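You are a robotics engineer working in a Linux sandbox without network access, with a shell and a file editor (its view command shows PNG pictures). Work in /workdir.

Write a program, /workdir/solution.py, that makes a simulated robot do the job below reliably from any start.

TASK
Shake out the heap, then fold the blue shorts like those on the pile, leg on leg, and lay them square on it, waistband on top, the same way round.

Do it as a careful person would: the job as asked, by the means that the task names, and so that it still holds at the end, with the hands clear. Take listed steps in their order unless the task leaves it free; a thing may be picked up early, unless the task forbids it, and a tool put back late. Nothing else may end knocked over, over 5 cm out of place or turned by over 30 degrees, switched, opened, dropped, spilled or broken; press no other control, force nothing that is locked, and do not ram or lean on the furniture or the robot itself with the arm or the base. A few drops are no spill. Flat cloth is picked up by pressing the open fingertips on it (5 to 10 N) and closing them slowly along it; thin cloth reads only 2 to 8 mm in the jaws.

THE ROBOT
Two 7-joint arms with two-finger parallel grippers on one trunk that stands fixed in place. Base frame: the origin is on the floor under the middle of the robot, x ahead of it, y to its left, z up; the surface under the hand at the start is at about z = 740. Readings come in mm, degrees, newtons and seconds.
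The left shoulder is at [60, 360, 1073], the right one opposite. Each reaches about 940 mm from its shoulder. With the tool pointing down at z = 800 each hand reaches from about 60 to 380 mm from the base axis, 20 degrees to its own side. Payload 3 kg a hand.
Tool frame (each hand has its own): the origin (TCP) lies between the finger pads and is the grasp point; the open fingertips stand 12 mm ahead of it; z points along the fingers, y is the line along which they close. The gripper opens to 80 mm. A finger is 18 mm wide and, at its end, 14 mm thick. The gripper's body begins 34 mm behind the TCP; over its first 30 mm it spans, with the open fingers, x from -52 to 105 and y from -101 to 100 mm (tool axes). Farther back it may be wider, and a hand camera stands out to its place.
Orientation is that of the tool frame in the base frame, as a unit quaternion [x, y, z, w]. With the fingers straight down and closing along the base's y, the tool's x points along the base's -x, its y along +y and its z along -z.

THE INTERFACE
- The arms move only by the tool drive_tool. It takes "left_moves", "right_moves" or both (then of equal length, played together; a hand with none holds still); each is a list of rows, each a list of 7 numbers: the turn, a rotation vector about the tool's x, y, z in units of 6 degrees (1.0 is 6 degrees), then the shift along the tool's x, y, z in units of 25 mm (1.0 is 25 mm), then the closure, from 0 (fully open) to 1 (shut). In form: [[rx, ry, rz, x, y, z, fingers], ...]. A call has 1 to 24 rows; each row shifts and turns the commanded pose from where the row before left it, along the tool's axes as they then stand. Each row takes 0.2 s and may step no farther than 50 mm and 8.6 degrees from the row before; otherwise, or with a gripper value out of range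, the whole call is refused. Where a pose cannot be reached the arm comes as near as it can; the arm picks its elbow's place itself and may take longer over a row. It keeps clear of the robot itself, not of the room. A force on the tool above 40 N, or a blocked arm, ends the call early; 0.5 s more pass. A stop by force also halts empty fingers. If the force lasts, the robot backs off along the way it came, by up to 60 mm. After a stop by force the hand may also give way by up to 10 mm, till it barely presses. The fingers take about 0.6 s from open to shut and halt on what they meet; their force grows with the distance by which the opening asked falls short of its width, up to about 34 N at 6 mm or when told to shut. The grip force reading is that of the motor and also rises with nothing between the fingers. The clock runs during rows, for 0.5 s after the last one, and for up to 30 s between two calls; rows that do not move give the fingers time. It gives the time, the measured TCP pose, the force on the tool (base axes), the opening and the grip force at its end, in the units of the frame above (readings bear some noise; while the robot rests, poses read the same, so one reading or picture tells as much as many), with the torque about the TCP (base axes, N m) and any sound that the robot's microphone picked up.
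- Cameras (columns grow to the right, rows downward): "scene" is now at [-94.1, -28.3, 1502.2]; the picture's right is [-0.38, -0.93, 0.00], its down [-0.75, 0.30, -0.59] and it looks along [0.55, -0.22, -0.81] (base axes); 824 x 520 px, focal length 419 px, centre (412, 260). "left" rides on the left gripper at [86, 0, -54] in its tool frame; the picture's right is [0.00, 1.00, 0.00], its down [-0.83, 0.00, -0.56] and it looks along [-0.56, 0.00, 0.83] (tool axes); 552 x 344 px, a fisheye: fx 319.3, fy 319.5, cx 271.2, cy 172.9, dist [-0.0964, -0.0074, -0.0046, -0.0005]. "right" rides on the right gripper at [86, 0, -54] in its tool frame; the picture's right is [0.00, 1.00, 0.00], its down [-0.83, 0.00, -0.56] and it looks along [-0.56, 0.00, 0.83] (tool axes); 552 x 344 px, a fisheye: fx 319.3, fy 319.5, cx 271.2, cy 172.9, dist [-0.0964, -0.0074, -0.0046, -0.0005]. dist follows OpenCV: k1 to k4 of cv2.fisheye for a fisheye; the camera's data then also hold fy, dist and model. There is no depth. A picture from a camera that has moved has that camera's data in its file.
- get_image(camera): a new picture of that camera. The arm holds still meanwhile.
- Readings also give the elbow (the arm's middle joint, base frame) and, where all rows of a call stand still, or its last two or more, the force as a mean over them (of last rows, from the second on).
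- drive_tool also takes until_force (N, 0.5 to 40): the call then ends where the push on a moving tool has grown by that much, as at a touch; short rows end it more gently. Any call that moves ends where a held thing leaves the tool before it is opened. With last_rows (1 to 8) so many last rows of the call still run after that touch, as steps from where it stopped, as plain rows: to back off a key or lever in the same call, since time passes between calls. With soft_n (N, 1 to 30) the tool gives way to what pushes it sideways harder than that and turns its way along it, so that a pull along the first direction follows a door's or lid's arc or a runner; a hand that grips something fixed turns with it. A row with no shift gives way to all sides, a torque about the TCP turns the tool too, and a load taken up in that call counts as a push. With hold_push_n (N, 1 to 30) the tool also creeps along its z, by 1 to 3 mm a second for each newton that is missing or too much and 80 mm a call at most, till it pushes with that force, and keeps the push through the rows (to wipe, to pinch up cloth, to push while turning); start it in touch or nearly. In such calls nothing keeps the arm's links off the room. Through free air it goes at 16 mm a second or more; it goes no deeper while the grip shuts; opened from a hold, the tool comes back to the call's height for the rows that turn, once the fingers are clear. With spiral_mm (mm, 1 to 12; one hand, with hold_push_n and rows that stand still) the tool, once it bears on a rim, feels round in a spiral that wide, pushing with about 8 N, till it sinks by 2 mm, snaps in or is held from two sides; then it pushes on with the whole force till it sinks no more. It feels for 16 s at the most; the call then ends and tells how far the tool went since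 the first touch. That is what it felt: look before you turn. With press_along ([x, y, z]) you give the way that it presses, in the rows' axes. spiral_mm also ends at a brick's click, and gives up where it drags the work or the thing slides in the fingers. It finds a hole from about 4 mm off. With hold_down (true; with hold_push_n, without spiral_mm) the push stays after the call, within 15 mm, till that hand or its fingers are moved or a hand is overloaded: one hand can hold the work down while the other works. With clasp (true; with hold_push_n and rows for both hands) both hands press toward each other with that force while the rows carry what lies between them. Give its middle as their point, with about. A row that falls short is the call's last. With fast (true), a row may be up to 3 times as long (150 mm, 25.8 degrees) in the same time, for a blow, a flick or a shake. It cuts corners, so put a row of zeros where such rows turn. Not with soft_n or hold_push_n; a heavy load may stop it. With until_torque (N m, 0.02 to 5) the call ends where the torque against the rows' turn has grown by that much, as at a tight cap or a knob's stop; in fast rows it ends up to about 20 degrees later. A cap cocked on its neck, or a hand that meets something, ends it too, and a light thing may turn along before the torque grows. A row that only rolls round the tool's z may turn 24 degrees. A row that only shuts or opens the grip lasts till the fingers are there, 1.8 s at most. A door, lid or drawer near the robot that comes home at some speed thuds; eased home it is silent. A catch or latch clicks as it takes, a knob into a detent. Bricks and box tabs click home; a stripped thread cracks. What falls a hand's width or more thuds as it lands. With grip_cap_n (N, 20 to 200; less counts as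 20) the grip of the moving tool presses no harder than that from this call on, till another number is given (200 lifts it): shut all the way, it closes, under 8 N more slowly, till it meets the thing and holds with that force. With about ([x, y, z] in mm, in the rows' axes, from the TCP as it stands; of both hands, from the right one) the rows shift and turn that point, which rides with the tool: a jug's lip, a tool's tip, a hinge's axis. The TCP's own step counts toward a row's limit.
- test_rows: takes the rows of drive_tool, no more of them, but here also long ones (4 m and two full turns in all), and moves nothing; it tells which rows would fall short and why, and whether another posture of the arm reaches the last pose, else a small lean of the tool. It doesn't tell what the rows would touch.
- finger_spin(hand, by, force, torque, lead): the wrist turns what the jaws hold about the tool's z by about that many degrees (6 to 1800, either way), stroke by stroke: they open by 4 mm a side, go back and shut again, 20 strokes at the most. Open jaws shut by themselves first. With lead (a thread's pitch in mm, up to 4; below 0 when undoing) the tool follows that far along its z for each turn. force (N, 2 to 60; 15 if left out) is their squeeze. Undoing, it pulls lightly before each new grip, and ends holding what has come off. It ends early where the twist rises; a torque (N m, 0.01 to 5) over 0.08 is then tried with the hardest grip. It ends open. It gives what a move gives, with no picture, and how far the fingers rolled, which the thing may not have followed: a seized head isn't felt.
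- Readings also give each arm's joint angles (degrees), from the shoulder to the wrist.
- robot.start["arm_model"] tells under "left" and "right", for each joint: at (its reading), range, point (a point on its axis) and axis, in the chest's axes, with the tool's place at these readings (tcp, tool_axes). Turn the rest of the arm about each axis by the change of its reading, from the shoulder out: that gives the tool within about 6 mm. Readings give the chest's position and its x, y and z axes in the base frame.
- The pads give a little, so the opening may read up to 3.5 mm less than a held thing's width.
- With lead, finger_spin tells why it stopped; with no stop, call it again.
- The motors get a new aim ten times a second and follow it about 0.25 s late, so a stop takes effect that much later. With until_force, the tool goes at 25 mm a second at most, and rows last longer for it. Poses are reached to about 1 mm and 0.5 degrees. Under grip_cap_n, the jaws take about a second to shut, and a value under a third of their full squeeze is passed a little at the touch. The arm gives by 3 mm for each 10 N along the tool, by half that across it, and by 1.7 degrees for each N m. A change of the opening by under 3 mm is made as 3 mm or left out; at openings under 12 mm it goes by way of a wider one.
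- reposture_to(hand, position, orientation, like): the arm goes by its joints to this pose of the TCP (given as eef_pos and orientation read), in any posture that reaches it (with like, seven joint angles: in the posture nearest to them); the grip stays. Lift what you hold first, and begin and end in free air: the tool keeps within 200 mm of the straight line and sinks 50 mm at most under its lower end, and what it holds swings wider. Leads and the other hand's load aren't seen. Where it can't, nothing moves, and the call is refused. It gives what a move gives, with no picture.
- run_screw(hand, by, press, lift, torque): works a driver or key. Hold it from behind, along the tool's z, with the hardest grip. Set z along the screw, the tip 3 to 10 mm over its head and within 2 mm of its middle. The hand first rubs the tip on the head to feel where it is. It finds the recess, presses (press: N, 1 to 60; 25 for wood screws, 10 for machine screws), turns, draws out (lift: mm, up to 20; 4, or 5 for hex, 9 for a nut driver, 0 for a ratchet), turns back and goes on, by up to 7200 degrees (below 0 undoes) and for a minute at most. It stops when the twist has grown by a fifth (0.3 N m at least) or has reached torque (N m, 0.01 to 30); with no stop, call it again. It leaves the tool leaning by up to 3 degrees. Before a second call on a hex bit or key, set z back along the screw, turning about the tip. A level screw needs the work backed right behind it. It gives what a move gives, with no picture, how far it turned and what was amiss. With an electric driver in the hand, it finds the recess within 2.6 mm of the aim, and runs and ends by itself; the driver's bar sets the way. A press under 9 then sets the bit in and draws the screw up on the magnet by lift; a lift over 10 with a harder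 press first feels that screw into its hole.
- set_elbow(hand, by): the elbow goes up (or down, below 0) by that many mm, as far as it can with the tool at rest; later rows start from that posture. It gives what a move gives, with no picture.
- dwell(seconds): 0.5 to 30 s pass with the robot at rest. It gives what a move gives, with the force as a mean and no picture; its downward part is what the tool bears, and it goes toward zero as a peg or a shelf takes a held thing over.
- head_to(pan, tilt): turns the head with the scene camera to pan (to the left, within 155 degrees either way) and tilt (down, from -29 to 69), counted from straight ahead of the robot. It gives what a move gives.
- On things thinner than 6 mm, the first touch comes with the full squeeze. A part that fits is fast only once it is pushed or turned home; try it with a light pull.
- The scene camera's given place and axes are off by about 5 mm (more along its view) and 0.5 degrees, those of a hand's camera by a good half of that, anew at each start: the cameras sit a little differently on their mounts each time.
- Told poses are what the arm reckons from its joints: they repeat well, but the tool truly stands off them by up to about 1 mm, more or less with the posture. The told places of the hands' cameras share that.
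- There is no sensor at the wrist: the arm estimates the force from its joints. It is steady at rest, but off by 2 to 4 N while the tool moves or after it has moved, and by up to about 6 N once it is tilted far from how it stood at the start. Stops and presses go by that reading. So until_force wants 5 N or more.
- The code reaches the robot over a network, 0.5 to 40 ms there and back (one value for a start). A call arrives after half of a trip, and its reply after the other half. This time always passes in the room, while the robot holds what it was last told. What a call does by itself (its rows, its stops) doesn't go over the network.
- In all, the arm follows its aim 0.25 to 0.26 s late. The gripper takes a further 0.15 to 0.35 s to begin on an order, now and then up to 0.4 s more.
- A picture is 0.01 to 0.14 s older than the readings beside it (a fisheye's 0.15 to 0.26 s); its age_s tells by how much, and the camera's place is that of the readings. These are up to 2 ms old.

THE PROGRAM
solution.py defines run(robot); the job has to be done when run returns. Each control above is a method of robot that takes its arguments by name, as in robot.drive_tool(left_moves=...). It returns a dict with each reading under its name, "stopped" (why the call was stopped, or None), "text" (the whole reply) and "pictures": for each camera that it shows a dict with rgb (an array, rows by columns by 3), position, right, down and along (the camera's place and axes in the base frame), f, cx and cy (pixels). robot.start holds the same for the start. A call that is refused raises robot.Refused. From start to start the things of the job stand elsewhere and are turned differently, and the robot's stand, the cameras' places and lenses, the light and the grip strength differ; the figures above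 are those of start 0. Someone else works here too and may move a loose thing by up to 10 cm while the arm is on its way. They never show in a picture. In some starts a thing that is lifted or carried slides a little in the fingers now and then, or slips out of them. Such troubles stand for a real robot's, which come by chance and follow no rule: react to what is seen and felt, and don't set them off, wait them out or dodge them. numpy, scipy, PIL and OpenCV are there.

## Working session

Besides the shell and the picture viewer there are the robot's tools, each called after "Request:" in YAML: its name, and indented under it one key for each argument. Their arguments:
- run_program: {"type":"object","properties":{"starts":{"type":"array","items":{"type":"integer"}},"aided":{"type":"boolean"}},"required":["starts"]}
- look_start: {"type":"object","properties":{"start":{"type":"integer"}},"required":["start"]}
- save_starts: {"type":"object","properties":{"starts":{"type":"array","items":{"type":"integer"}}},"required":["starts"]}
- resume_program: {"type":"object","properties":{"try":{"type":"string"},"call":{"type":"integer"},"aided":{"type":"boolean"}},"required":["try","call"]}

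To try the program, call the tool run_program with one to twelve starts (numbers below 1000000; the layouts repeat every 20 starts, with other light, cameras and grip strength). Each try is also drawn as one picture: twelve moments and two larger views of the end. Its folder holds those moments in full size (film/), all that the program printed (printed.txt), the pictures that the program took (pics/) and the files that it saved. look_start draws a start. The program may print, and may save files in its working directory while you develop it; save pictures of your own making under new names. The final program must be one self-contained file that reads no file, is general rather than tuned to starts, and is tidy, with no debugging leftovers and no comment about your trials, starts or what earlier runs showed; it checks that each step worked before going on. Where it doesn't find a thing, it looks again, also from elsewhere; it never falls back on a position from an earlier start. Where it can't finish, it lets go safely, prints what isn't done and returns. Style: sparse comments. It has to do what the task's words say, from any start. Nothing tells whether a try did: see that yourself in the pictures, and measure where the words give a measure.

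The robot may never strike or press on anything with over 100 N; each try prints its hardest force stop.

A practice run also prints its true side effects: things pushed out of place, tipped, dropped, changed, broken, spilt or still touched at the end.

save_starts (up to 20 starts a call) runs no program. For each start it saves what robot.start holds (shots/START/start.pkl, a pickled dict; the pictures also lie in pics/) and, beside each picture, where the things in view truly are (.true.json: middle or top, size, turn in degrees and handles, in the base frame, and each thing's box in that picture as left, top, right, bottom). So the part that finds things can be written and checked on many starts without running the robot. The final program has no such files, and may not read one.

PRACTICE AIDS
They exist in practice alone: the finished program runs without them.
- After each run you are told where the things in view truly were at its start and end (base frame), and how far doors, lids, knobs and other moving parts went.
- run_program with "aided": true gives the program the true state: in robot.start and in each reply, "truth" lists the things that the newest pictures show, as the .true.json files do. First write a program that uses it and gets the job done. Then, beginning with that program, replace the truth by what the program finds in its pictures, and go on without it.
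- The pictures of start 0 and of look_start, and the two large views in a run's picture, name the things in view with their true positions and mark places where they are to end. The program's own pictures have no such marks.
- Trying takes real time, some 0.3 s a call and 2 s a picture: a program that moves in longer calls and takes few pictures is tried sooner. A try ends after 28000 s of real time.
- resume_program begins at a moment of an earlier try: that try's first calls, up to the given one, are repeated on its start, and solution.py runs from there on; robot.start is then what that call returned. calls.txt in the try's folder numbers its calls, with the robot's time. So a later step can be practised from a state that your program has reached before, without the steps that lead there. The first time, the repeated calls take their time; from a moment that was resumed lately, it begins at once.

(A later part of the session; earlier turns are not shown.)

Request:
run_program:
  starts: [140,144,145,148,151,152,153,154,155,156,157,158]
  aided: false

```text
start 140: the program ran to its end; ended at 477 s after 244 calls; force stops 0; side effects: none; picture: runs/032_start140/film.png
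truly, at the start (base frame, mm): blue work shorts middle [463.0, -174.0, 774.0], its own corners (two of the hem, then the upper outer ends) [[484.0, -218.0, 741.0], [495.0, -106.0, 741.0], [501.0, -96.0, 766.0], [501.0, -213.0, 762.0]], the middle of its top edge [462.0, -91.0, 784.0], 18% lying open; folded work shorts middle [559.0, 233.0, 764.0], turned -88.0 degrees; folded work shorts middle [549.0, 229.0, 748.0], turned -90.0 degrees
truly, at the end (base frame, mm): blue work shorts middle [533.0, 259.0, 782.0], its own corners (two of the hem, then the upper outer ends) [[588.0, 79.0, 774.0], [600.0, 86.0, 783.0], [688.0, 227.0, 786.0], [682.0, 211.0, 781.0]], the middle of its top edge [674.0, 397.0, 791.0], 32% lying open; folded work shorts middle [558.0, 233.0, 764.0], turned -88.0 degrees; folded work shorts middle [549.0, 229.0, 748.0], turned -90.0 degrees

start 144: the program ran to its end; ended at 839 s after 434 calls; force stops 0; side effects: none; picture: runs/032_start144/film.png
truly, at the start (base frame, mm): blue work shorts middle [456.0, -186.0, 773.0], its own corners (two of the hem, then the upper outer ends) [[502.0, -196.0, 741.0], [493.0, -67.0, 741.0], [388.0, -68.0, 745.0], [363.0, -216.0, 742.0]], the middle of its top edge [436.0, -110.0, 741.0], 18% lying open; folded work shorts middle [499.0, 202.0, 764.0], turned -79.0 degrees; folded work shorts middle [492.0, 204.0, 748.0], turned -80.0 degrees
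truly, at the end (base frame, mm): blue work shorts middle [474.0, 239.0, 784.0], its own corners (two of the hem, then the upper outer ends) [[576.0, 66.0, 778.0], [564.0, 98.0, 774.0], [627.0, 237.0, 811.0], [607.0, 264.0, 785.0]], the middle of its top edge [569.0, 383.0, 787.0], 29% lying open; folded work shorts middle [498.0, 205.0, 764.0], turned -79.0 degrees; folded work shorts middle [492.0, 204.0, 748.0], turned -80.0 degrees
Trying again: the cloth slipped from the right hand.

start 145: the program ran to its end; ended at 259 s after 142 calls; force stops 0; side effects: none; picture: runs/032_start145/film.png
truly, at the start (base frame, mm): blue work shorts middle [456.0, -185.0, 773.0], its own corners (two of the hem, then the upper outer ends) [[502.0, -196.0, 741.0], [493.0, -67.0, 741.0], [388.0, -67.0, 745.0], [363.0, -216.0, 742.0]], the middle of its top edge [436.0, -110.0, 741.0], 18% lying open; folded work shorts middle [476.0, 155.0, 764.0], turned -93.0 degrees; folded work shorts middle [465.0, 154.0, 748.0], turned -95.0 degrees
truly, at the end (base frame, mm): blue work shorts middle [457.0, 183.0, 782.0], its own corners (two of the hem, then the upper outer ends) [[516.0, -1.0, 782.0], [506.0, 37.0, 774.0], [602.0, 131.0, 800.0], [604.0, 121.0, 786.0]], the middle of its top edge [611.0, 303.0, 782.0], 31% lying open; folded work shorts middle [476.0, 155.0, 764.0], turned -93.0 degrees; folded work shorts middle [465.0, 154.0, 748.0], turned -95.0 degrees

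start 148: the program ran to its end; ended at 395 s after 210 calls; force stops 0; side effects: none; picture: runs/032_start148/film.png
truly, at the start (base frame, mm): blue work shorts middle [456.0, -185.0, 773.0], its own corners (two of the hem, then the upper outer ends) [[502.0, -196.0, 741.0], [493.0, -67.0, 741.0], [388.0, -67.0, 745.0], [363.0, -216.0, 742.0]], the middle of its top edge [436.0, -110.0, 741.0], 18% lying open; folded work shorts middle [554.0, 175.0, 764.0], turned -92.0 degrees; folded work shorts middle [544.0, 172.0, 748.0], turned -93.0 degrees
truly, at the end (base frame, mm): blue work shorts middle [536.0, 202.0, 782.0], its own corners (two of the hem, then the upper outer ends) [[588.0, 21.0, 769.0], [563.0, 20.0, 753.0], [696.0, 170.0, 779.0], [687.0, 154.0, 783.0]], the middle of its top edge [676.0, 339.0, 777.0], 32% lying open; folded work shorts middle [551.0, 194.0, 764.0], turned -90.0 degrees; folded work shorts middle [544.0, 174.0, 748.0], turned -93.0 degrees
Trying again: an arm is too twisted to come near the trunk.
Trying again: the fingers did not catch the heap.

start 151: the program ran to its end; ended at 383 s after 206 calls; force stops 0; side effects: none; picture: runs/032_start151/film.png
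truly, at the start (base frame, mm): blue work shorts middle [463.0, -174.0, 774.0], its own corners (two of the hem, then the upper outer ends) [[484.0, -218.0, 741.0], [495.0, -105.0, 741.0], [501.0, -96.0, 766.0], [502.0, -213.0, 762.0]], the middle of its top edge [462.0, -90.0, 784.0], 18% lying open; folded work shorts middle [462.0, 190.0, 764.0], turned -85.0 degrees; folded work shorts middle [453.0, 189.0, 748.0], turned -86.0 degrees
truly, at the end (base frame, mm): blue work shorts middle [448.0, 204.0, 782.0], its own corners (two of the hem, then the upper outer ends) [[528.0, 28.0, 784.0], [511.0, 23.0, 772.0], [607.0, 181.0, 793.0], [607.0, 180.0, 781.0]], the middle of its top edge [582.0, 351.0, 790.0], 31% lying open; folded work shorts middle [462.0, 190.0, 764.0], turned -85.0 degrees; folded work shorts middle [453.0, 189.0, 748.0], turned -86.0 degrees

start 152: the program ran to its end; ended at 216 s after 112 calls; force stops 0; side effects: none; picture: runs/032_start152/film.png
truly, at the start (base frame, mm): blue work shorts middle [463.0, -174.0, 774.0], its own corners (two of the hem, then the upper outer ends) [[484.0, -218.0, 741.0], [495.0, -106.0, 741.0], [501.0, -96.0, 766.0], [501.0, -213.0, 762.0]], the middle of its top edge [462.0, -91.0, 784.0], 18% lying open; folded work shorts middle [538.0, 194.0, 764.0], turned -76.0 degrees; folded work shorts middle [528.0, 198.0, 748.0], turned -77.0 degrees
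truly, at the end (base frame, mm): blue work shorts middle [519.0, 200.0, 783.0], its own corners (two of the hem, then the upper outer ends) [[621.0, 49.0, 777.0], [592.0, 47.0, 771.0], [681.0, 203.0, 791.0], [674.0, 184.0, 784.0]], the middle of its top edge [630.0, 359.0, 785.0], 30% lying open; folded work shorts middle [537.0, 194.0, 764.0], turned -76.0 degrees; folded work shorts middle [528.0, 198.0, 748.0], turned -77.0 degrees

start 153: the program ran to its end; ended at 375 s after 204 calls; force stops 0; side effects: none; picture: runs/032_start153/film.png
truly, at the start (base frame, mm): blue work shorts middle [437.0, -156.0, 774.0], its own corners (two of the hem, then the upper outer ends) [[416.0, -112.0, 741.0], [405.0, -224.0, 741.0], [399.0, -233.0, 766.0], [399.0, -117.0, 762.0]], the middle of its top edge [438.0, -239.0, 784.0], 18% lying open; folded work shorts middle [560.0, 153.0, 764.0], turned -95.0 degrees; folded work shorts middle [549.0, 155.0, 748.0], turned -96.0 degrees
truly, at the end (base frame, mm): blue work shorts middle [547.0, 172.0, 782.0], its own corners (two of the hem, then the upper outer ends) [[573.0, 18.0, 785.0], [558.0, 3.0, 782.0], [709.0, 123.0, 785.0], [705.0, 112.0, 772.0]], the middle of its top edge [714.0, 291.0, 776.0], 32% lying open; folded work shorts middle [560.0, 153.0, 764.0], turned -95.0 degrees; folded work shorts middle [549.0, 155.0, 748.0], turned -96.0 degrees

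start 154: the program ran to its end; ended at 772 s after 397 calls; force stops 0; side effects: none; picture: runs/032_start154/film.png
truly, at the start (base frame, mm): blue work shorts middle [456.0, -186.0, 773.0], its own corners (two of the hem, then the upper outer ends) [[502.0, -196.0, 741.0], [493.0, -67.0, 741.0], [388.0, -68.0, 745.0], [363.0, -216.0, 742.0]], the middle of its top edge [436.0, -110.0, 741.0], 18% lying open; folded work shorts middle [550.0, 201.0, 764.0], turned -82.0 degrees; folded work shorts middle [542.0, 202.0, 748.0], turned -83.0 degrees
truly, at the end (base frame, mm): blue work shorts middle [534.0, 213.0, 782.0], its own corners (two of the hem, then the upper outer ends) [[609.0, 40.0, 778.0], [620.0, 61.0, 784.0], [677.0, 179.0, 785.0], [681.0, 187.0, 805.0]], the middle of its top edge [656.0, 362.0, 787.0], 30% lying open; folded work shorts middle [550.0, 201.0, 764.0], turned -82.0 degrees; folded work shorts middle [542.0, 202.0, 748.0], turned -83.0 degrees

start 155: the program ran to its end; ended at 441 s after 221 calls; force stops 0; side effects: none; picture: runs/032_start155/film.png
truly, at the start (base frame, mm): blue work shorts middle [463.0, -174.0, 774.0], its own corners (two of the hem, then the upper outer ends) [[484.0, -218.0, 741.0], [495.0, -105.0, 741.0], [501.0, -96.0, 766.0], [502.0, -213.0, 762.0]], the middle of its top edge [462.0, -90.0, 784.0], 18% lying open; folded work shorts middle [518.0, 186.0, 764.0], turned -100.0 degrees; folded work shorts middle [511.0, 193.0, 748.0], turned -101.0 degrees
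truly, at the end (base frame, mm): blue work shorts middle [510.0, 213.0, 783.0], its own corners (two of the hem, then the upper outer ends) [[531.0, 14.0, 767.0], [558.0, 30.0, 778.0], [635.0, 159.0, 781.0], [641.0, 161.0, 788.0]], the middle of its top edge [663.0, 333.0, 790.0], 31% lying open; folded work shorts middle [518.0, 186.0, 764.0], turned -100.0 degrees; folded work shorts middle [511.0, 193.0, 748.0], turned -101.0 degrees

start 156: the program ran to its end; ended at 891 s after 469 calls; force stops 0; side effects: none; picture: runs/032_start156/film.png
truly, at the start (base frame, mm): blue work shorts middle [456.0, -186.0, 773.0], its own corners (two of the hem, then the upper outer ends) [[502.0, -196.0, 741.0], [493.0, -67.0, 741.0], [388.0, -68.0, 745.0], [363.0, -216.0, 742.0]], the middle of its top edge [436.0, -110.0, 741.0], 18% lying open; folded work shorts middle [501.0, 238.0, 764.0], turned -88.0 degrees; folded work shorts middle [492.0, 235.0, 748.0], turned -90.0 degrees
truly, at the end (base frame, mm): blue work shorts middle [489.0, 262.0, 782.0], its own corners (two of the hem, then the upper outer ends) [[532.0, 71.0, 769.0], [562.0, 81.0, 769.0], [642.0, 229.0, 781.0], [641.0, 250.0, 794.0]], the middle of its top edge [620.0, 409.0, 773.0], 32% lying open; folded work shorts middle [501.0, 239.0, 764.0], turned -88.0 degrees; folded work shorts middle [492.0, 235.0, 748.0], turned -90.0 degrees
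Trying again: an arm is too twisted to come near the trunk.
Trying again: the left hand fell short.

start 157: the program ran to its end; ended at 214 s after 113 calls; force stops 0; side effects: none; picture: runs/032_start157/film.png
truly, at the start (base frame, mm): blue work shorts middle [463.0, -174.0, 774.0], its own corners (two of the hem, then the upper outer ends) [[484.0, -218.0, 741.0], [495.0, -105.0, 741.0], [501.0, -96.0, 766.0], [502.0, -213.0, 762.0]], the middle of its top edge [462.0, -90.0, 784.0], 18% lying open; folded work shorts middle [498.0, 180.0, 764.0], turned -89.0 degrees; folded work shorts middle [488.0, 176.0, 748.0], turned -91.0 degrees
truly, at the end (base frame, mm): blue work shorts middle [477.0, 197.0, 782.0], its own corners (two of the hem, then the upper outer ends) [[481.0, 34.0, 774.0], [525.0, 16.0, 778.0], [639.0, 156.0, 783.0], [637.0, 162.0, 790.0]], the middle of its top edge [630.0, 338.0, 776.0], 32% lying open; folded work shorts middle [498.0, 180.0, 764.0], turned -89.0 degrees; folded work shorts middle [488.0, 176.0, 748.0], turned -91.0 degrees

start 158: the program ran to its end; ended at 441 s after 243 calls; force stops 0; side effects: none; picture: runs/032_start158/film.png
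truly, at the start (base frame, mm): blue work shorts middle [437.0, -156.0, 774.0], its own corners (two of the hem, then the upper outer ends) [[416.0, -112.0, 741.0], [405.0, -224.0, 741.0], [399.0, -233.0, 766.0], [399.0, -117.0, 762.0]], the middle of its top edge [438.0, -239.0, 784.0], 18% lying open; folded work shorts middle [559.0, 146.0, 764.0], turned -98.0 degrees; folded work shorts middle [550.0, 151.0, 748.0], turned -99.0 degrees
truly, at the end (base frame, mm): blue work shorts middle [547.0, 167.0, 783.0], its own corners (two of the hem, then the upper outer ends) [[581.0, -19.0, 765.0], [550.0, -8.0, 771.0], [698.0, 117.0, 797.0], [683.0, 113.0, 785.0]], the middle of its top edge [703.0, 275.0, 795.0], 31% lying open; folded work shorts middle [559.0, 146.0, 764.0], turned -98.0 degrees; folded work shorts middle [550.0, 151.0, 748.0], turned -99.0 degrees
Trying again: the cloth slipped from the right hand.
```

```bash
cd /workdir; ls; ls tmp | head -100; wc -l solution.py; diff solution.py dev/final_B.py && echo same
```

```text
dev
mk.sh
pics
runs
shots
solution.py
src
start0
tmp
all.png
brief.py
chk.py
dbls.py
dry.py
endm.py
ends.py
ends2.py
ends3.py
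ends4.py
fake.py
fpin.py
kin.py
last.py
lk.py
looks.py
marks.py
merged.py
o.png
o2.png
offs.py
pilev.py
pilez.py
pilez2.py
pinches.py
reach2.py
replay.py
seq.py
show.py
smoke.py
smoke2.py
tilt.py
truth.py
util.py
w.py
823 solution.py
same
```

```bash
cd /workdir; cat src/a_arms.py
```

```text
"""Shake out a heap of shorts, fold them leg on leg and lay them on the pile."""
from contextlib import suppress
from itertools import permutations

import cv2
import numpy as np
from scipy.ndimage import gaussian_filter1d, maximum_filter1d
from scipy.spatial.transform import Rotation

HANDS = ("left", "right")
SHOULDER = {"left": np.array([60.0, 360, 1073]), "right": np.array([60.0, -360, 1073])}
WRIST_RANGE = (255, 702)
TABLE = 740
WALL = 872  # the gripper's body stays on this side of it
TOUCH = TABLE + 16  # TCP height with the fingertips on flat cloth
UP = np.array([0, 0, 1.0])


class Setback(Exception):
    """A step did not work; the job goes on from a new look."""


def unit(v):
    return np.asarray(v, float) / max(np.linalg.norm(v), 1e-9)


def heading(v):
    return float(np.degrees(np.arctan2(v[1], v[0])))


def towards(degrees):
    return np.array([np.cos(np.radians(degrees)), np.sin(np.radians(degrees))])


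def left_of(v):
    return np.array([-v[1], v[0]])


def above(xy, z):
    return np.array([xy[0], xy[1], z], float)


def turn(axis, degrees):
    return Rotation.from_euler(axis, degrees, degrees=True).as_matrix()


def down(yaw=0, lean=0, roll=0):
    """Fingers down, closing along y; lean tips them forward, roll to the left."""
    return turn("z", yaw) @ turn("y", -lean) @ turn("x", roll) @ np.diag([-1.0, 1, -1])


def rotation_between(a, b):
    return Rotation.from_matrix(a.T @ b).as_rotvec(degrees=True)


def wrist_distance(hand, position, frame):
    arm = position - 207 * frame[:, 2] - SHOULDER[hand]
    along = arm @ frame[:, 2]
    return np.hypot(along, np.sqrt(max(arm @ arm - along ** 2, 0)) - 88)


def within_reach(hand, position, frame):
    """The frame, tilted just as much as the arm needs to get there."""
    nearest, farthest = WRIST_RANGE
    distance = wrist_distance(hand, position, frame)
    if nearest <= distance <= farthest:
        return frame
    sign = 1 if distance > farthest else -1
    axis = sign * unit(np.cross(-UP, position - SHOULDER[hand]))
    low, high = 0.0, np.radians(50 if sign > 0 else 35)
    for _ in range(10):
        middle = (low + high) / 2
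        distance = wrist_distance(hand, position, Rotation.from_rotvec(axis * middle).as_matrix() @ frame)
        if distance > farthest if sign > 0 else distance < nearest:
            low = middle
        else:
            high = middle
    return Rotation.from_rotvec(axis * high).as_matrix() @ frame


def clear_of_wall(position, frame):
    body = np.array([(x, y, -34) for x in (-52, 105) for y in (-101, 101)])
    return position[0] + (body @ frame[0]).max() < WALL


def pinch_frame(hand, xy, yaw, lean, roll):
    """The frame nearest to that yaw and lean that reaches the table at xy, or None."""
    position, (nearest, farthest) = above(xy, TOUCH), WRIST_RANGE
    for twist in sorted(range(-60, 61, 10), key=abs):
        for tilt in sorted(range(-20, 21, 2), key=lambda tilt: abs(tilt - lean)):
            frame = down(yaw + twist, tilt, roll)
            if nearest <= wrist_distance(hand, position, frame) <= farthest and clear_of_wall(position, frame):
                return frame
    return None


def reachable(hand, position, frame):
    tilted = within_reach(hand, position, frame)
    upright = down(heading(-frame[:, 0]))
    return np.linalg.norm(rotation_between(upright, tilted)) < 24 and clear_of_wall(position, tilted)


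def opened(width):
    return 1 - width / 80


class Arms:
    """Moves the hands through waypoints (position, frame, closure); None keeps a value."""

    def __init__(self, robot):
        self.robot = robot
        self.state = robot.start
        self.closure = {hand: float(self.width(hand) < 15) for hand in HANDS}

    def at(self, hand):
        return np.array(self.state[hand + "_eef_pos"], float)

    def frame(self, hand):
        return Rotation.from_quat(self.state[hand + "_orientation"]).as_matrix()

    def width(self, hand):
        return self.state[hand + "_width"]

    def holds(self, hand):
        return self.closure[hand] == 1 and 0.7 < self.width(hand) < 30

    def span(self):
        return float(np.linalg.norm(self.at("left") - self.at("right")))

    def picture(self, hand):
        return self.robot.get_image(camera=hand)["pictures"][hand]

    def raise_elbow(self, hand):
        with suppress(self.robot.Refused):
            self.state = self.robot.set_elbow(hand=hand, by=200)

    def shoulder_twist(self, hand):
        return abs(self.state[hand + "_joint angles"][2])

    def unwind(self, hand):
        """Brings a twisted arm back to the posture it began in."""
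        if self.shoulder_twist(hand) > 45:
            with suppress(self.robot.Refused):
                self.state = self.robot.reposture_to(
                    hand=hand, position=self.state[hand + "_eef_pos"], orientation=self.state[hand + "_orientation"],
                    like=self.robot.start[hand + "_joint angles"])

    def play(self, tracks, **options):
        """Runs the rows; True if a stop that was reckoned with ended them."""
        held = [hand for hand in HANDS if self.holds(hand) and not (hand in tracks and "hold_push_n" in options)]
        for first in range(0, len(next(iter(tracks.values()))), 23):
            # A further call begins by catching up with the last row of the one before.
            parts, moves = {hand: track[max(first - 1, 0):first + 23] for hand, track in tracks.items()}, {}
            for hand, part in parts.items():
                position, frame, rows = self.at(hand), self.frame(hand), []
                for goal, goal_frame, closure in part:
                    shift = frame.T @ (goal - position) / 25
                    rows.append([float(v) for v in (*rotation_between(frame, goal_frame) / 6, *shift, closure)])
                    position, frame = goal, goal_frame
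                moves[hand + "_moves"] = rows
            try:
                self.state = self.robot.drive_tool(**moves, **options)
            except self.robot.Refused as refusal:
                raise Setback(f"a move was refused: {refusal}")
            for hand in tracks:
                self.closure[hand] = moves[hand + "_moves"][-1][6]
            for hand in held:
                if self.closure[hand] == 1 and not self.holds(hand):
                    raise Setback(f"the cloth slipped from the {hand} hand")
            if self.state["stopped"]:
                if "until_force" in options or "hold_push_n" in options:
                    return True
                raise Setback(f"a move was stopped: {self.state['stopped']}")
            for hand, part in parts.items():
                error = self.at(hand) - part[-1][0]
                if np.linalg.norm(error[:2] if "hold_push_n" in options else error) > 20:
                    raise Setback(f"the {hand} hand fell short")
        return False

    def move(self, step=47, rest=0, **options):
        ways = {hand: options.pop(hand) for hand in HANDS if hand in options}
        ways = {hand: way if isinstance(way, list) else [way] for hand, way in ways.items()}
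        if step > 49:
            options["fast"] = True
        most = 22 if step > 49 else 8
        start = {hand: (self.at(hand), self.frame(hand), self.closure[hand]) for hand in ways}
        last, tracks = dict(start), {hand: [] for hand in ways}
        for leg in range(max(map(len, ways.values()))):
            goal = {}
            for hand, way in ways.items():
                given = (*way[min(leg, len(way) - 1)], None, None)
                position, frame, closure = (old if new is None else new for old, new in zip(start[hand], given))
                goal[hand] = (np.array(position, float), frame, closure)
            count = max(1, *(int(np.ceil(max(np.linalg.norm(goal[h][0] - start[h][0]) / step,
                                             np.linalg.norm(rotation_between(start[h][1], goal[h][1])) / most)))
                             for h in ways))
            shares, done = list(np.arange(count, 0, -1) / count), 0.0
            while shares:
                row = {hand: self.between(hand, start[hand], goal[hand], shares[-1]) for hand in ways}
                turned = max(np.linalg.norm(rotation_between(last[hand][1], row[hand][1])) for hand in ways)
                if turned > most + 0.3 and shares[-1] - done > 1e-3:
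                    shares.append((done + shares[-1]) / 2)
                    continue
                done, last = shares.pop(), row
                for hand in ways:
                    tracks[hand].append(row[hand])
            start = goal
        return self.play({hand: track + track[-1:] * rest for hand, track in tracks.items()}, **options)

    @staticmethod
    def between(hand, start, goal, share):
        position = start[0] + share * (goal[0] - start[0])
        frame = start[1] @ Rotation.from_rotvec(share * rotation_between(start[1], goal[1]), degrees=True).as_matrix()
        closure = goal[2] if share == 1 else start[2] + share * (goal[2] - start[2])
        return position, within_reach(hand, position, frame), closure

    def move_pair(self, middles, span, **options):
        """Carries an edge that hangs between the hands, across the robot's front."""
        side = np.array([0, span / 2, 0])
        return self.move(left=[(middle + side, down(-90)) for middle in np.array(middles, float)],
                         right=[(middle - side, down(90)) for middle in np.array(middles, float)], **options)

    def press_and_shut(self, hands):
        """Presses the open fingertips on the cloth and closes them slowly along it."""
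        for _ in range(4):
            self.play({hand: [(self.at(hand), self.frame(hand), self.closure[hand])] * 3 for hand in hands},
                      hold_push_n=8)
            if all(self.state[hand + "_ft_force"][2] > 5 for hand in hands):
                break
        # Folds that slide out of the closing jaws end a call early.
        for rows in (5, 2, 1, 1):
            self.play({hand: [(self.at(hand), self.frame(hand), closure) for closure in
                              np.linspace(opened(self.width(hand)), 1, rows + 1)[1:]] for hand in hands}, hold_push_n=8)
            if not self.state["stopped"]:
                return
```

```bash
cd /workdir; cat src/c_job.py
```

```text
LOOK = ((320, -300, 1250), down(0, -2), 0)
ASIDE = ((420, -620, 1100), down(0), 0)
PARK = ((390, 230, 1130), down(0, -4), 0)
PILE_TOP = TABLE + 32
TIME_LIMIT = 2200
TIME_TO_REFOLD = 800


def closing_yaw(hand, outward):
    """The yaw that closes the jaws along outward, with the wrist near its middle."""
    easy = -55 if hand == "left" else 55
    return (heading(outward) - easy + 180) % 180 - 90 + easy


class Job:
    def __init__(self, robot):
        self.arms = Arms(robot)
        self.tint = {}
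        self.pile = None
        self.over_pile = False
        self.extra_depth = 0.0
        self.setbacks = 0

    def leeway(self):
        """Handling creases the cloth, so the checks grow milder as the work goes on."""
        return np.clip((self.arms.state["clock"] - 500) / 100, 0, 8)

    def view(self, hand, **where):
        """A new top view from that hand, and what is blue in it."""
        view = View(self.arms.picture(hand), **where)
        if hand not in self.tint:
            self.tint[hand] = view.table_tint()
        return view, view.blue(self.tint[hand])

    def beside_pile(self, hand, **where):
        view, blue = self.view(hand, **where)
        return view.shapes(blue & ~view.inside(self.pile.shape.outline, 18), least=400)

    def cloth(self, hand, around=None, **where):
        if around is not None:
            where.update(box=(around[0] - 100, around[0] + 100, around[1] - 100, around[1] + 100), cell=1.0)
        shapes = self.beside_pile(hand, **where)
        if not shapes:
            raise Setback("the shorts are not in view")
        return shapes[0]

    def stand_back(self):
        arms = self.arms
        lift = {hand: above(arms.at(hand), max(arms.at(hand)[2], 880)) for hand in HANDS}
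        arms.move(step=90, rest=1, left=[(lift["left"],), PARK],
                  right=[(lift["right"],), (lift["right"] + 60 * UP,), LOOK])
        for hand in HANDS:
            arms.unwind(hand)

    def pile_shape(self, z=PILE_TOP - 12, box=BENCH):
        view, blue = self.view("left", z=z, cell=1.5, box=box)
        return max(view.shapes(blue, least=50000), key=lambda shape: shape.middle[1], default=None)

    def sees_pile(self):
        shape = self.pile_shape()
        pile = shape and find_folded_shorts(shape)
        self.pile = pile or self.pile
        return bool(pile)

    def find_pile(self):
        for shift in ((0, 90, 70), (-40, -90, 110), (0, 0, 0)):
            if self.sees_pile():
                return
            self.arms.move(left=(np.add(PARK[0], shift),), rest=1)
        raise Setback("the pile is not in view")

    def pinch(self, grips):
        """Takes an edge with each of these hands, after a close look at it."""
        arms = self.arms
        frames = {hand: pinch_frame(hand, grip.point, closing_yaw(hand, grip.outward), grip.lean, grip.roll)
                  for hand, grip in grips.items()}
        if any(frame is None for frame in frames.values()):
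            raise Setback("an edge lies out of reach")
        hover = {hand: (above(grip.point, TOUCH + 95), frames[hand], opened(grip.opening))
                 for hand, grip in grips.items()}
        for hand in sorted(grips, reverse=True):
            arms.move(step=90, rest=1, **{hand: [(hover[hand][0] + 70 * UP, *hover[hand][1:]), hover[hand]]})
            if len(grips) > 1:
                arms.raise_elbow(hand)
        empty = list(grips)
        for deeper in (0, 8, 16):
            ways = {}
            for hand in empty:
                grip = grips[hand]
                point = grip.place(self.cloth(hand, around=grip.point))
                if point is None:
                    raise Setback("the edge is not where it was seen")
                point = point - grip.outward * (grip.depth + deeper)
                if self.pile.shape.distance_to(point + grip.outward * (grip.opening / 2 + 7)) < 13:
                    raise Setback("an edge lies too near the pile")
                ways[hand] = [(above(point, TOUCH + height), frames[hand]) for height in (50, 14, 3)]
            arms.move(**ways)
            arms.press_and_shut(ways)
            with suppress(Setback):
                arms.move(step=12, rest=1, **{hand: (arms.at(hand) + 24 * UP,) for hand in ways})
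            empty = [hand for hand in grips if not arms.holds(hand) or arms.width(hand) < 1.4]
            if not empty:
                return
            arms.move(rest=1, **{hand: [(None, None, hover[hand][2]), hover[hand]] for hand in empty})
        raise Setback("the fingers did not catch the edge")

    def sweep_off(self, outwards, length=60):
        """Lets go, and strokes the edges that stood in the jaws flat."""
        arms = self.arms
        arms.move(**{hand: (None, None, opened(16)) for hand in outwards})
        ways = {}
        for hand, outward in outwards.items():
            ends = [arms.at(hand) + above(stroke * outward, -2) for stroke in range(0, length + 1, 5)]
            ways[hand] = ([end for end in ends if reachable(hand, end, arms.frame(hand))] or ends[:1])[-1],
        with suppress(Setback):
            arms.move(step=12, **ways)

    def grab(self, hand, point):
        """Feels its way down onto crumpled cloth and takes a fold of it."""
        arms = self.arms
        arms.move(step=70, **{hand: [(above(point, 1000), down(0), opened(56)), (above(point, 900),)]})
        arms.move(**{hand: (above(point, TOUCH + 70),)})
        arms.move(step=5, until_force=6, **{hand: (above(point, TOUCH + 3),)})
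        arms.press_and_shut([hand])
        if not arms.holds(hand):
            raise Setback("the fingers did not catch the heap")

    def pick_heap(self, shape):
        self.arms.move(step=90, right=(above(np.minimum(shape.thickest(), (760, 0)), 1030), down(0)), rest=1)
        shape = self.cloth("right", z=TABLE + 30)
        point = shape.thickest()
        if self.setbacks % 2:
            tip = shape.farthest_from(point)
            point = tip - 35 * shape.pointing(tip)
        self.grab("right", np.clip(point, (265, -640), (810, 0)))

    def shake_and_trail(self, height):
        """Shakes what the right hand holds and draws it out on the table; gives its free tip."""
        arms = self.arms
        top = np.array([430.0, -280, 1470])
        arms.move(step=70, right=[(arms.at("right") + 200 * UP,), (top, down(60))])
        arms.move(step=130, right=[(top + dz * UP,) for dz in (-120, 0) * 3])
        arms.move(right=((360, -100, 1460),), rest=2)
        arms.move(right=((760, -550, height), down(45)))
        arms.raise_elbow("right")
        arms.move(step=90, left=((335, -105, 1100), down(-48, 6), 0), rest=1)
        while True:
            shape = self.cloth("left")
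            tip = shape.extreme(towards(132))
            if self.pile.shape.distance_to(tip) > 60 or arms.at("right")[2] > 1080:
                return tip_grip(shape, tip)
            arms.move(right=(arms.at("right") + (0, -25, 50),), rest=1)  # makes room for a finger beside the pile

    def string_out(self, shape):
        """The lowest tip of hanging cloth is a corner: takes the shorts by two of those."""
        arms = self.arms
        self.pick_heap(shape)
        for enough in (440, 440, 440, 380, 380):
            tip = self.shake_and_trail(950)
            length = np.linalg.norm(tip.point - arms.at("right")[:2])
            if length > enough:
                return self.pinch({"left": tip})
            if length < 200:
                arms.move(step=70, left=PARK)
                tip = self.shake_and_trail(820)
            arms.move(step=70, left=PARK, right=((740, -520, 800),))
            arms.move(right=[(None, None, 0), ((740, -520, 940),)])
            self.pinch({"right": tip})
        raise Setback("the shorts still hang in a bunch")

    def shake_and_lay(self, widest, farthest):
        """Shakes the shorts between both hands, then draws them over the table's front edge and lays them down."""
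        arms = self.arms
        span = float(np.clip(arms.span() - 25, 260, widest - 30))
        arms.move(**{hand: (above(arms.at(hand), max(arms.at(hand)[2], 900)),) for hand in HANDS})
        arms.move_pair([(500, -280, 1310)], span, step=70)
        taut = arms.move_pair([(500, -280, 1310)], widest, step=max((widest - span) / 45, 2), until_force=6)
        span = arms.span() - 6 * taut
        if max(map(arms.shoulder_twist, HANDS)) > 90:
            raise Setback("an arm is too twisted to come near the trunk")
        arms.move_pair([(560, -280, 1350), (450, -280, 1280)] * 2, span, step=140)
        arms.move_pair([(185, -290, 1300)], span, rest=1)
        arms.move_pair([(185, -290, 1110)], span, rest=1)
        arms.move_pair([(430, -290, 1010), (farthest - 40, -290, 815), (farthest, -290, TOUCH + 9)], span)
        self.sweep_off({hand: towards(0) for hand in HANDS}, 40)

    def fold_legs(self, marks):
        """Turns the left half over onto the right half, by the ends of its side seam."""
        arms = self.arms
        self.pinch({"left": Grip(marks["hem"][1], marks["left"], 1),
                    "right": Grip(marks["waist"][1], marks["left"], -1)})
        near = 335
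        far = near + np.sqrt(min(arms.span() + 5, 415) ** 2 - 130 ** 2)
        arms.move(step=35, left=[(arms.at("left") + 90 * UP,), ((near, 165, 900), down())],
                  right=[(arms.at("right") + (0, 15, 50),), ((far, 50, 840), down())])
        arms.move(step=35, rest=1, left=[((near, 25, 900),), ((near, -110, 870),), ((near - 10, -325, 830),)],
                  right=[((far, -30, 880),), ((far, -110, 875),), ((far, -205, 815),)])
        corners = {}
        for hand, offset, direction in (("left", (-20, -95), (-1, -1)), ("right", (18, -90), (1, -0.7))):
            expected = arms.at(hand)[:2] + offset
            shape = self.cloth(hand, around=expected)
            clear = shape.outline[:, 1] < arms.at(hand)[1] - 40
            corners[hand] = shape.extreme(direction, clear) if clear.any() else None
            if corners[hand] is None or np.linalg.norm(corners[hand] - expected) > 75:
                raise Setback("the lower leg is not where it should be")
        ahead = towards(heading(corners["right"] - corners["left"]) - 15)
        ends = {"left": corners["left"] + 19 * ahead + 3 * left_of(ahead),
                "right": corners["right"] - 31 * ahead + 8 * left_of(ahead)}
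        arms.move(step=25, **{hand: (above(end, TOUCH + 11),) for hand, end in ends.items()})
        self.sweep_off({hand: -left_of(ahead) for hand in HANDS})

    def put_on_pile(self, doubled):
        """Lifts the doubled shorts at the cross fold and draws them onto the pile, legs underneath."""
        arms = self.arms
        self.find_pile()
        pile = self.pile
        fold = doubled.depth - (pile.depth - 31 + self.extra_depth)
        skewed = fold - 6  # spreads the legs as far as those on the pile
        seams = doubled.at(skewed, doubled.widths([skewed])[0])
        self.pinch({"left": Grip(doubled.at(fold, 0), doubled.left, depth=10, opening=44, roll=-4),
                    "right": Grip(seams, -doubled.left, depth=19, opening=58, roll=4)})
        span = max(arms.span() - 4, 203)

        def carry(corners, yaw):
            across = above(towards(yaw - 90), 0)
            arms.move(step=35, left=[(corner, down(yaw, 0, -8)) for corner in corners],
                      right=[(corner + span * across, down(yaw, 0, 8)) for corner in corners])

        carry([arms.at("left") + (0, 0, 100), arms.at("left") + (60, 0, 315)], heading(doubled.far))
        self.over_pile = True
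        carry([above(pile.at(ahead, 22), PILE_TOP + height) for ahead, height in
               ((pile.depth + 62, 330), (pile.depth + 62, 260), (73, 60), (28, 28))], heading(pile.far) - 1)
        # The left hand keeps the shorts in place while the right one strokes its edge out.
        self.sweep_off({"right": -pile.left}, 65)
        arms.move(right=(arms.at("right") + 100 * UP,), left=(None, None, opened(20)))
        arms.move(step=7, left=[(arms.at("left") + above(out * pile.left, up),) for out, up in ((14, 0), (20, 35))])

    def lies_neatly(self):
        """The shorts reach the pile's far edge and stick out nowhere."""
        pile = self.pile
        # Seen at a slant, a waistband that lies on the far edge shows beyond it.
        slanted = self.pile_shape()
        self.arms.move(step=70, left=(above(pile.at(145, 145), 1135), down(heading(pile.far), -26)), rest=1)
        top = self.pile_shape(z=PILE_TOP + 14, box=(225, 880, -300, 520))
        if not slanted or not top:
            return False
        waistband = np.median(slanted.reach(pile.corner, -pile.left, pile.far, np.arange(30, 150, 10))) - pile.depth
        ahead, across = ((top.outline - pile.corner) @ way for way in (pile.far, -pile.left))
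        beyond = [waistband, -ahead.min(), ahead.max() - pile.depth, -across.min(), across.max() - pile.width,
                  max(map(pile.shape.distance_to, top.outline[::2]))]
        self.extra_depth = np.clip(self.extra_depth + (17 - waistband) / 2, -8, 8)
        return fits(beyond, (3, -25, -25, -25, -6, -25), (55, 17, 21, 16, 19, 30), self.leeway())

    def let_go(self):
        """Lays what is held on the free part of the table."""
        arms = self.arms
        holding = [hand for hand in HANDS if arms.holds(hand)]
        if holding:
            arms.move(**{hand: (above(arms.at(hand), max(arms.at(hand)[2], 900)),) for hand in holding})
        if len(holding) == 2:
            arms.move_pair([(480, -300, 1250), (620, -300, 830)], max(arms.span() - 10, 230))
        elif holding:
            y = -220 if holding == ["left"] else -380
            other, = set(HANDS) - set(holding)
            arms.move(step=70, **{other: [(arms.at(other) + 80 * UP, None, 0), PARK if other == "left" else ASIDE]})
            arms.move(**{holding[0]: [((450, y, 1380), down()), ((600, y, 850),)]})
        if max(arms.closure.values()) > 0.9:
            arms.move(left=(None, None, 0), right=(None, None, 0))

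    def fetch(self, seen=()):
        """Takes the shorts off the pile, or from beside it, with the left hand."""
        least = 30000 if self.over_pile and self.setbacks % 2 == 0 else 8000
        shapes = [shape for shape in (*self.beside_pile("left"), *seen) if shape.area > least]
        if shapes:
            self.grab("left", np.clip(shapes[0].thickest(), (265, -150), (800, 430)))
        elif self.over_pile:
            self.grab("left", self.pile.at(130, 100))
        else:
            raise Setback("the shorts are not in view")
        return "fetched"

    def step(self, done):
        """Does what the shorts need next, and tells how they were left."""
        if done == "pile":
            return self.fetch()
        if self.pile is None:
            self.find_pile()
        elif done in ("heap", "fetched", "setback"):
            self.sees_pile()
        shapes = self.beside_pile("right")
        if not shapes or shapes[0].thickest()[1] > -20 or self.pile.shape.distance_to(shapes[0].middle) < 60:
            return self.fetch(shapes)
        shape, self.over_pile = shapes[0], False
        marks, doubled = find_open_shorts(shape, self.leeway()), find_doubled_shorts(shape, self.leeway())
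        band = find_waistband(shape, towards(180)) if shape.area > 120000 else None
        if band and abs((band[0].point + band[1].point)[1] / 2 + 290) > 110:
            band = None
        if done in ("legs", "setback") and doubled:
            self.put_on_pile(doubled)
            return "pile"
        if done in ("waist", "setback") and marks and marks["flat"]:
            self.fold_legs(marks)
            return "legs"
        if done in ("tips", "hems", "hems again", "setback") and band:
            self.pinch(dict(zip(HANDS, band)))
            self.shake_and_lay(385, 730)
            return "waist"
        if done in ("tips", "hems"):
            tip = shape.extreme(towards(180))
            tips = sorted((tip, shape.farthest_from(tip)), key=lambda point: -point[1])
            self.pinch({hand: tip_grip(shape, point) for hand, point in zip(HANDS, tips)})
            self.shake_and_lay(540, 752)
            return "hems" if done == "tips" else "hems again"
        self.string_out(shape)
        self.shake_and_lay(540, 752)
        return "tips"

    def work(self):
        done, setbacks_in_a_row = "heap", 0
        while setbacks_in_a_row < 10:
            try:
                self.let_go()
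                self.stand_back()
                if done == "pile" and self.lies_neatly():
                    return True
                if self.arms.state["clock"] > TIME_LIMIT - TIME_TO_REFOLD * (done == "pile"):
                    break
                done, setbacks_in_a_row = self.step(done), 0
            except Setback as setback:
                print(f"Trying again: {setback}.")
                self.setbacks += 1
                setbacks_in_a_row += 1
                done = "heap" if done in ("heap", "setback") else "setback"
        with suppress(Setback):
            self.let_go()
            self.stand_back()
        return False


def run(robot):
    if not Job(robot).work():
        print("Not done: the shorts do not lie neatly folded on the pile.")
```

```bash
cd /workdir/tmp; time python3 replay.py 032 2>&1 | tail -150
```

```text
032_start140 003:49 | 066:149 | 092:173 band[[313,-115],[342,-490]] | 
   117:226 open[362 288 -7 226 487 352 251 186 476 333 226 188] | 141:115 dbl[469 115 211* 226 267 328* 5] | 219:174 band[[319,-112],[323,-484]] | 
   242:232 open[371 287 -3 232 477 343 251 182 477 348 252 186] | 262:119 dbl[470 119 196 232 268 314 3] | 
   286:END[8 13 -7 9 3 13]
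032_start144 003:44 | 063:136 | 088:169 band[[355,-176],[348,-470]] | 
   113:223 open[365 288 -9 223 480 350 248 186 485 327 225 186] | 135:114 dbl[464 114 189 236 263 308 5] | 
   160:END[14 19* 8 5 -8* 22]REJ | 176:53 | 254:52 | 287:166 band[[364,-169],[389,-530]] | 
   310:225 open[373 289 -10 225 481 329 222 186 479 341 241 186] | 330:114 dbl[465 114 200 233 254 283* 10] | 395:153 | 417:181 band[[347,-82],[324,-448]] | 
   439:216 open[337 279 -18 216 483 345 255 179 486 324 227 186] | 459:112 dbl[469 112 199 224* 261 293 10] | 
   483:END[17 3 7 14 -5 14]
032_start145 003:44 | 062:160 | 089:166 band[[408,-37],[336,-402]] | 
   116:219 open[361 282 -6 219 480 334 229 184 477 345 253 184] | 146:115 dbl[457 115 190 245 269 290 3] | 
   171:END[5 8 -4 11 3 11]
032_start148 003:44 | 063:141 | 089:194 band[[243,-351],[425,-602]] | 113:96 | 125:95 | 179:183 band[[306,-116],[307,-494]] | 
   203:223 open[356 283 -2 223 475 338 240 176 474 355 258 186] | 223:115 dbl[461 115 183 241 272 318 5] | 
   247:END[18 7 5 15 -1 15]
032_start151 003:51 | 065:146 | 092:175 band[[319,-131],[355,-503]] | 
   118:210 open[370 292 -10 210 480 300* 186* 182 471 338 239 185] | 173:179 band[[331,-78],[342,-420]] | 
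   197:230 open[371 297 -11 230 488 337 238 179 482 345 239 187] | 219:118 dbl[468 118 190 238 271 319 2] | 
   244:END[18 -1 9 -2 16 16]
032_start152 003:49 | 064:181 band[[325,-137],[367,-495]] | 
   092:222 open[367 286 -18 222 485 345 237 187 479 333 239 185] | 113:116 dbl[460 116 190 243 268 308 2] | 
   139:END[17 5 6 -9 16 18]
032_start153 003:48 | 064:136 | 091:185 band[[306,-101],[304,-461]] | 
   116:215 open[360 282 -1 215 464 314* 214* 183 483 346 246 186] | 172:180 band[[316,-147],[368,-509]] | 
   197:226 open[374 277 3 226 473 342 244 184 467 333 234 184] | 217:115 dbl[458 115 186 242 272 316 2] | 
   241:END[28 3 13 1 10 13]
032_start154 003:44 | 063:62 | 089:136 | 115:188 | 168:143 | 193:172 band[[312,-105],[330,-474]] | 
   217:219 open[358 279 -7 219 468 342 244 184 478 342 239 183] | 238:112 dbl[453 112 180 230 264 309 5] | 
   263:END[29 9 22* -0 -5 21]REJ | 279:47 | 354:138 | 378:160 band[[366,-169],[430,-537]] | 
   401:225 open[376 286 -8 225 471 337 240 182 476 344 237 183] | 422:115 dbl[465 115 198 232 264 311 3] | 
   445:END[14 6 -2 -3 16 17]
032_start155 003:49 | 064:148 | 090:179 band[[314,-111],[332,-489]] | 
   115:202 open[354 282 8 202* 476 287* 174* 182 478 348 241 188] | 168:146 | 192:182 band[[311,-114],[311,-467]] | 
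   216:230 open[358 286 -5 230 484 348 255 186 479 346 241 186] | 236:116 dbl[468 116 184 233 270 311 2] | 
   260:END[8 -2 -4 12 13 25]
032_start156 003:45 | 063:147 | 091:174 band[[319,-125],[331,-491]] | 
   118:224 open[355 281 11 224 478 347 250 184 484 344 239 187] | 141:114 dbl[460 114 186 242 270 314 4] | 
   167:END[26 12 9 18* -3 18]REJ | 183:49 | 237:164 band[[362,-138],[363,-485]] | 
   261:208 open[366 284 -6 208 478 350 244 188 464 297* 181* 187] | 311:153 band[[428,-117],[454,-489]] | 333:112 | 399:147 band[[400,-290],[574,-627]] | 405:148 band[[402,-290],[574,-627]] | 454:202 band[[318,-117],[332,-485]] | 
   477:231 open[373 286 -10 231 483 342 243 187 480 344 239 183] | 498:118 dbl[468 118 196 238 272 325 3] | 
   522:END[15 0 8 15 17 18]
032_start157 003:49 | 064:193 band[[308,-104],[328,-471]] | 
   091:230 open[367 287 -3 230 469 332 239 182 473 352 249 186] | 113:117 dbl[470 117 192 239 271 316 3] | 
   140:END[18 15 2 3 14 18]
032_start158 003:49 | 064:183 band[[363,-106],[351,-471]] | 
   090:223 open[366 285 -6 223 467 336 245 179 476 345 243 191] | 113:117 dbl[473 117 197 238 269 327* 3] | 138:90 | 190:135 | 215:182 band[[312,-109],[310,-478]] | 
   238:222 open[359 282 -18 222 477 349 259 184 483 343 249 189] | 259:115 dbl[464 115 192 237 269 318 10] | 
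   283:END[16 6 10 2 13 14]
real	0m16.141s
user	0m14.306s
sys	0m1.872s
```

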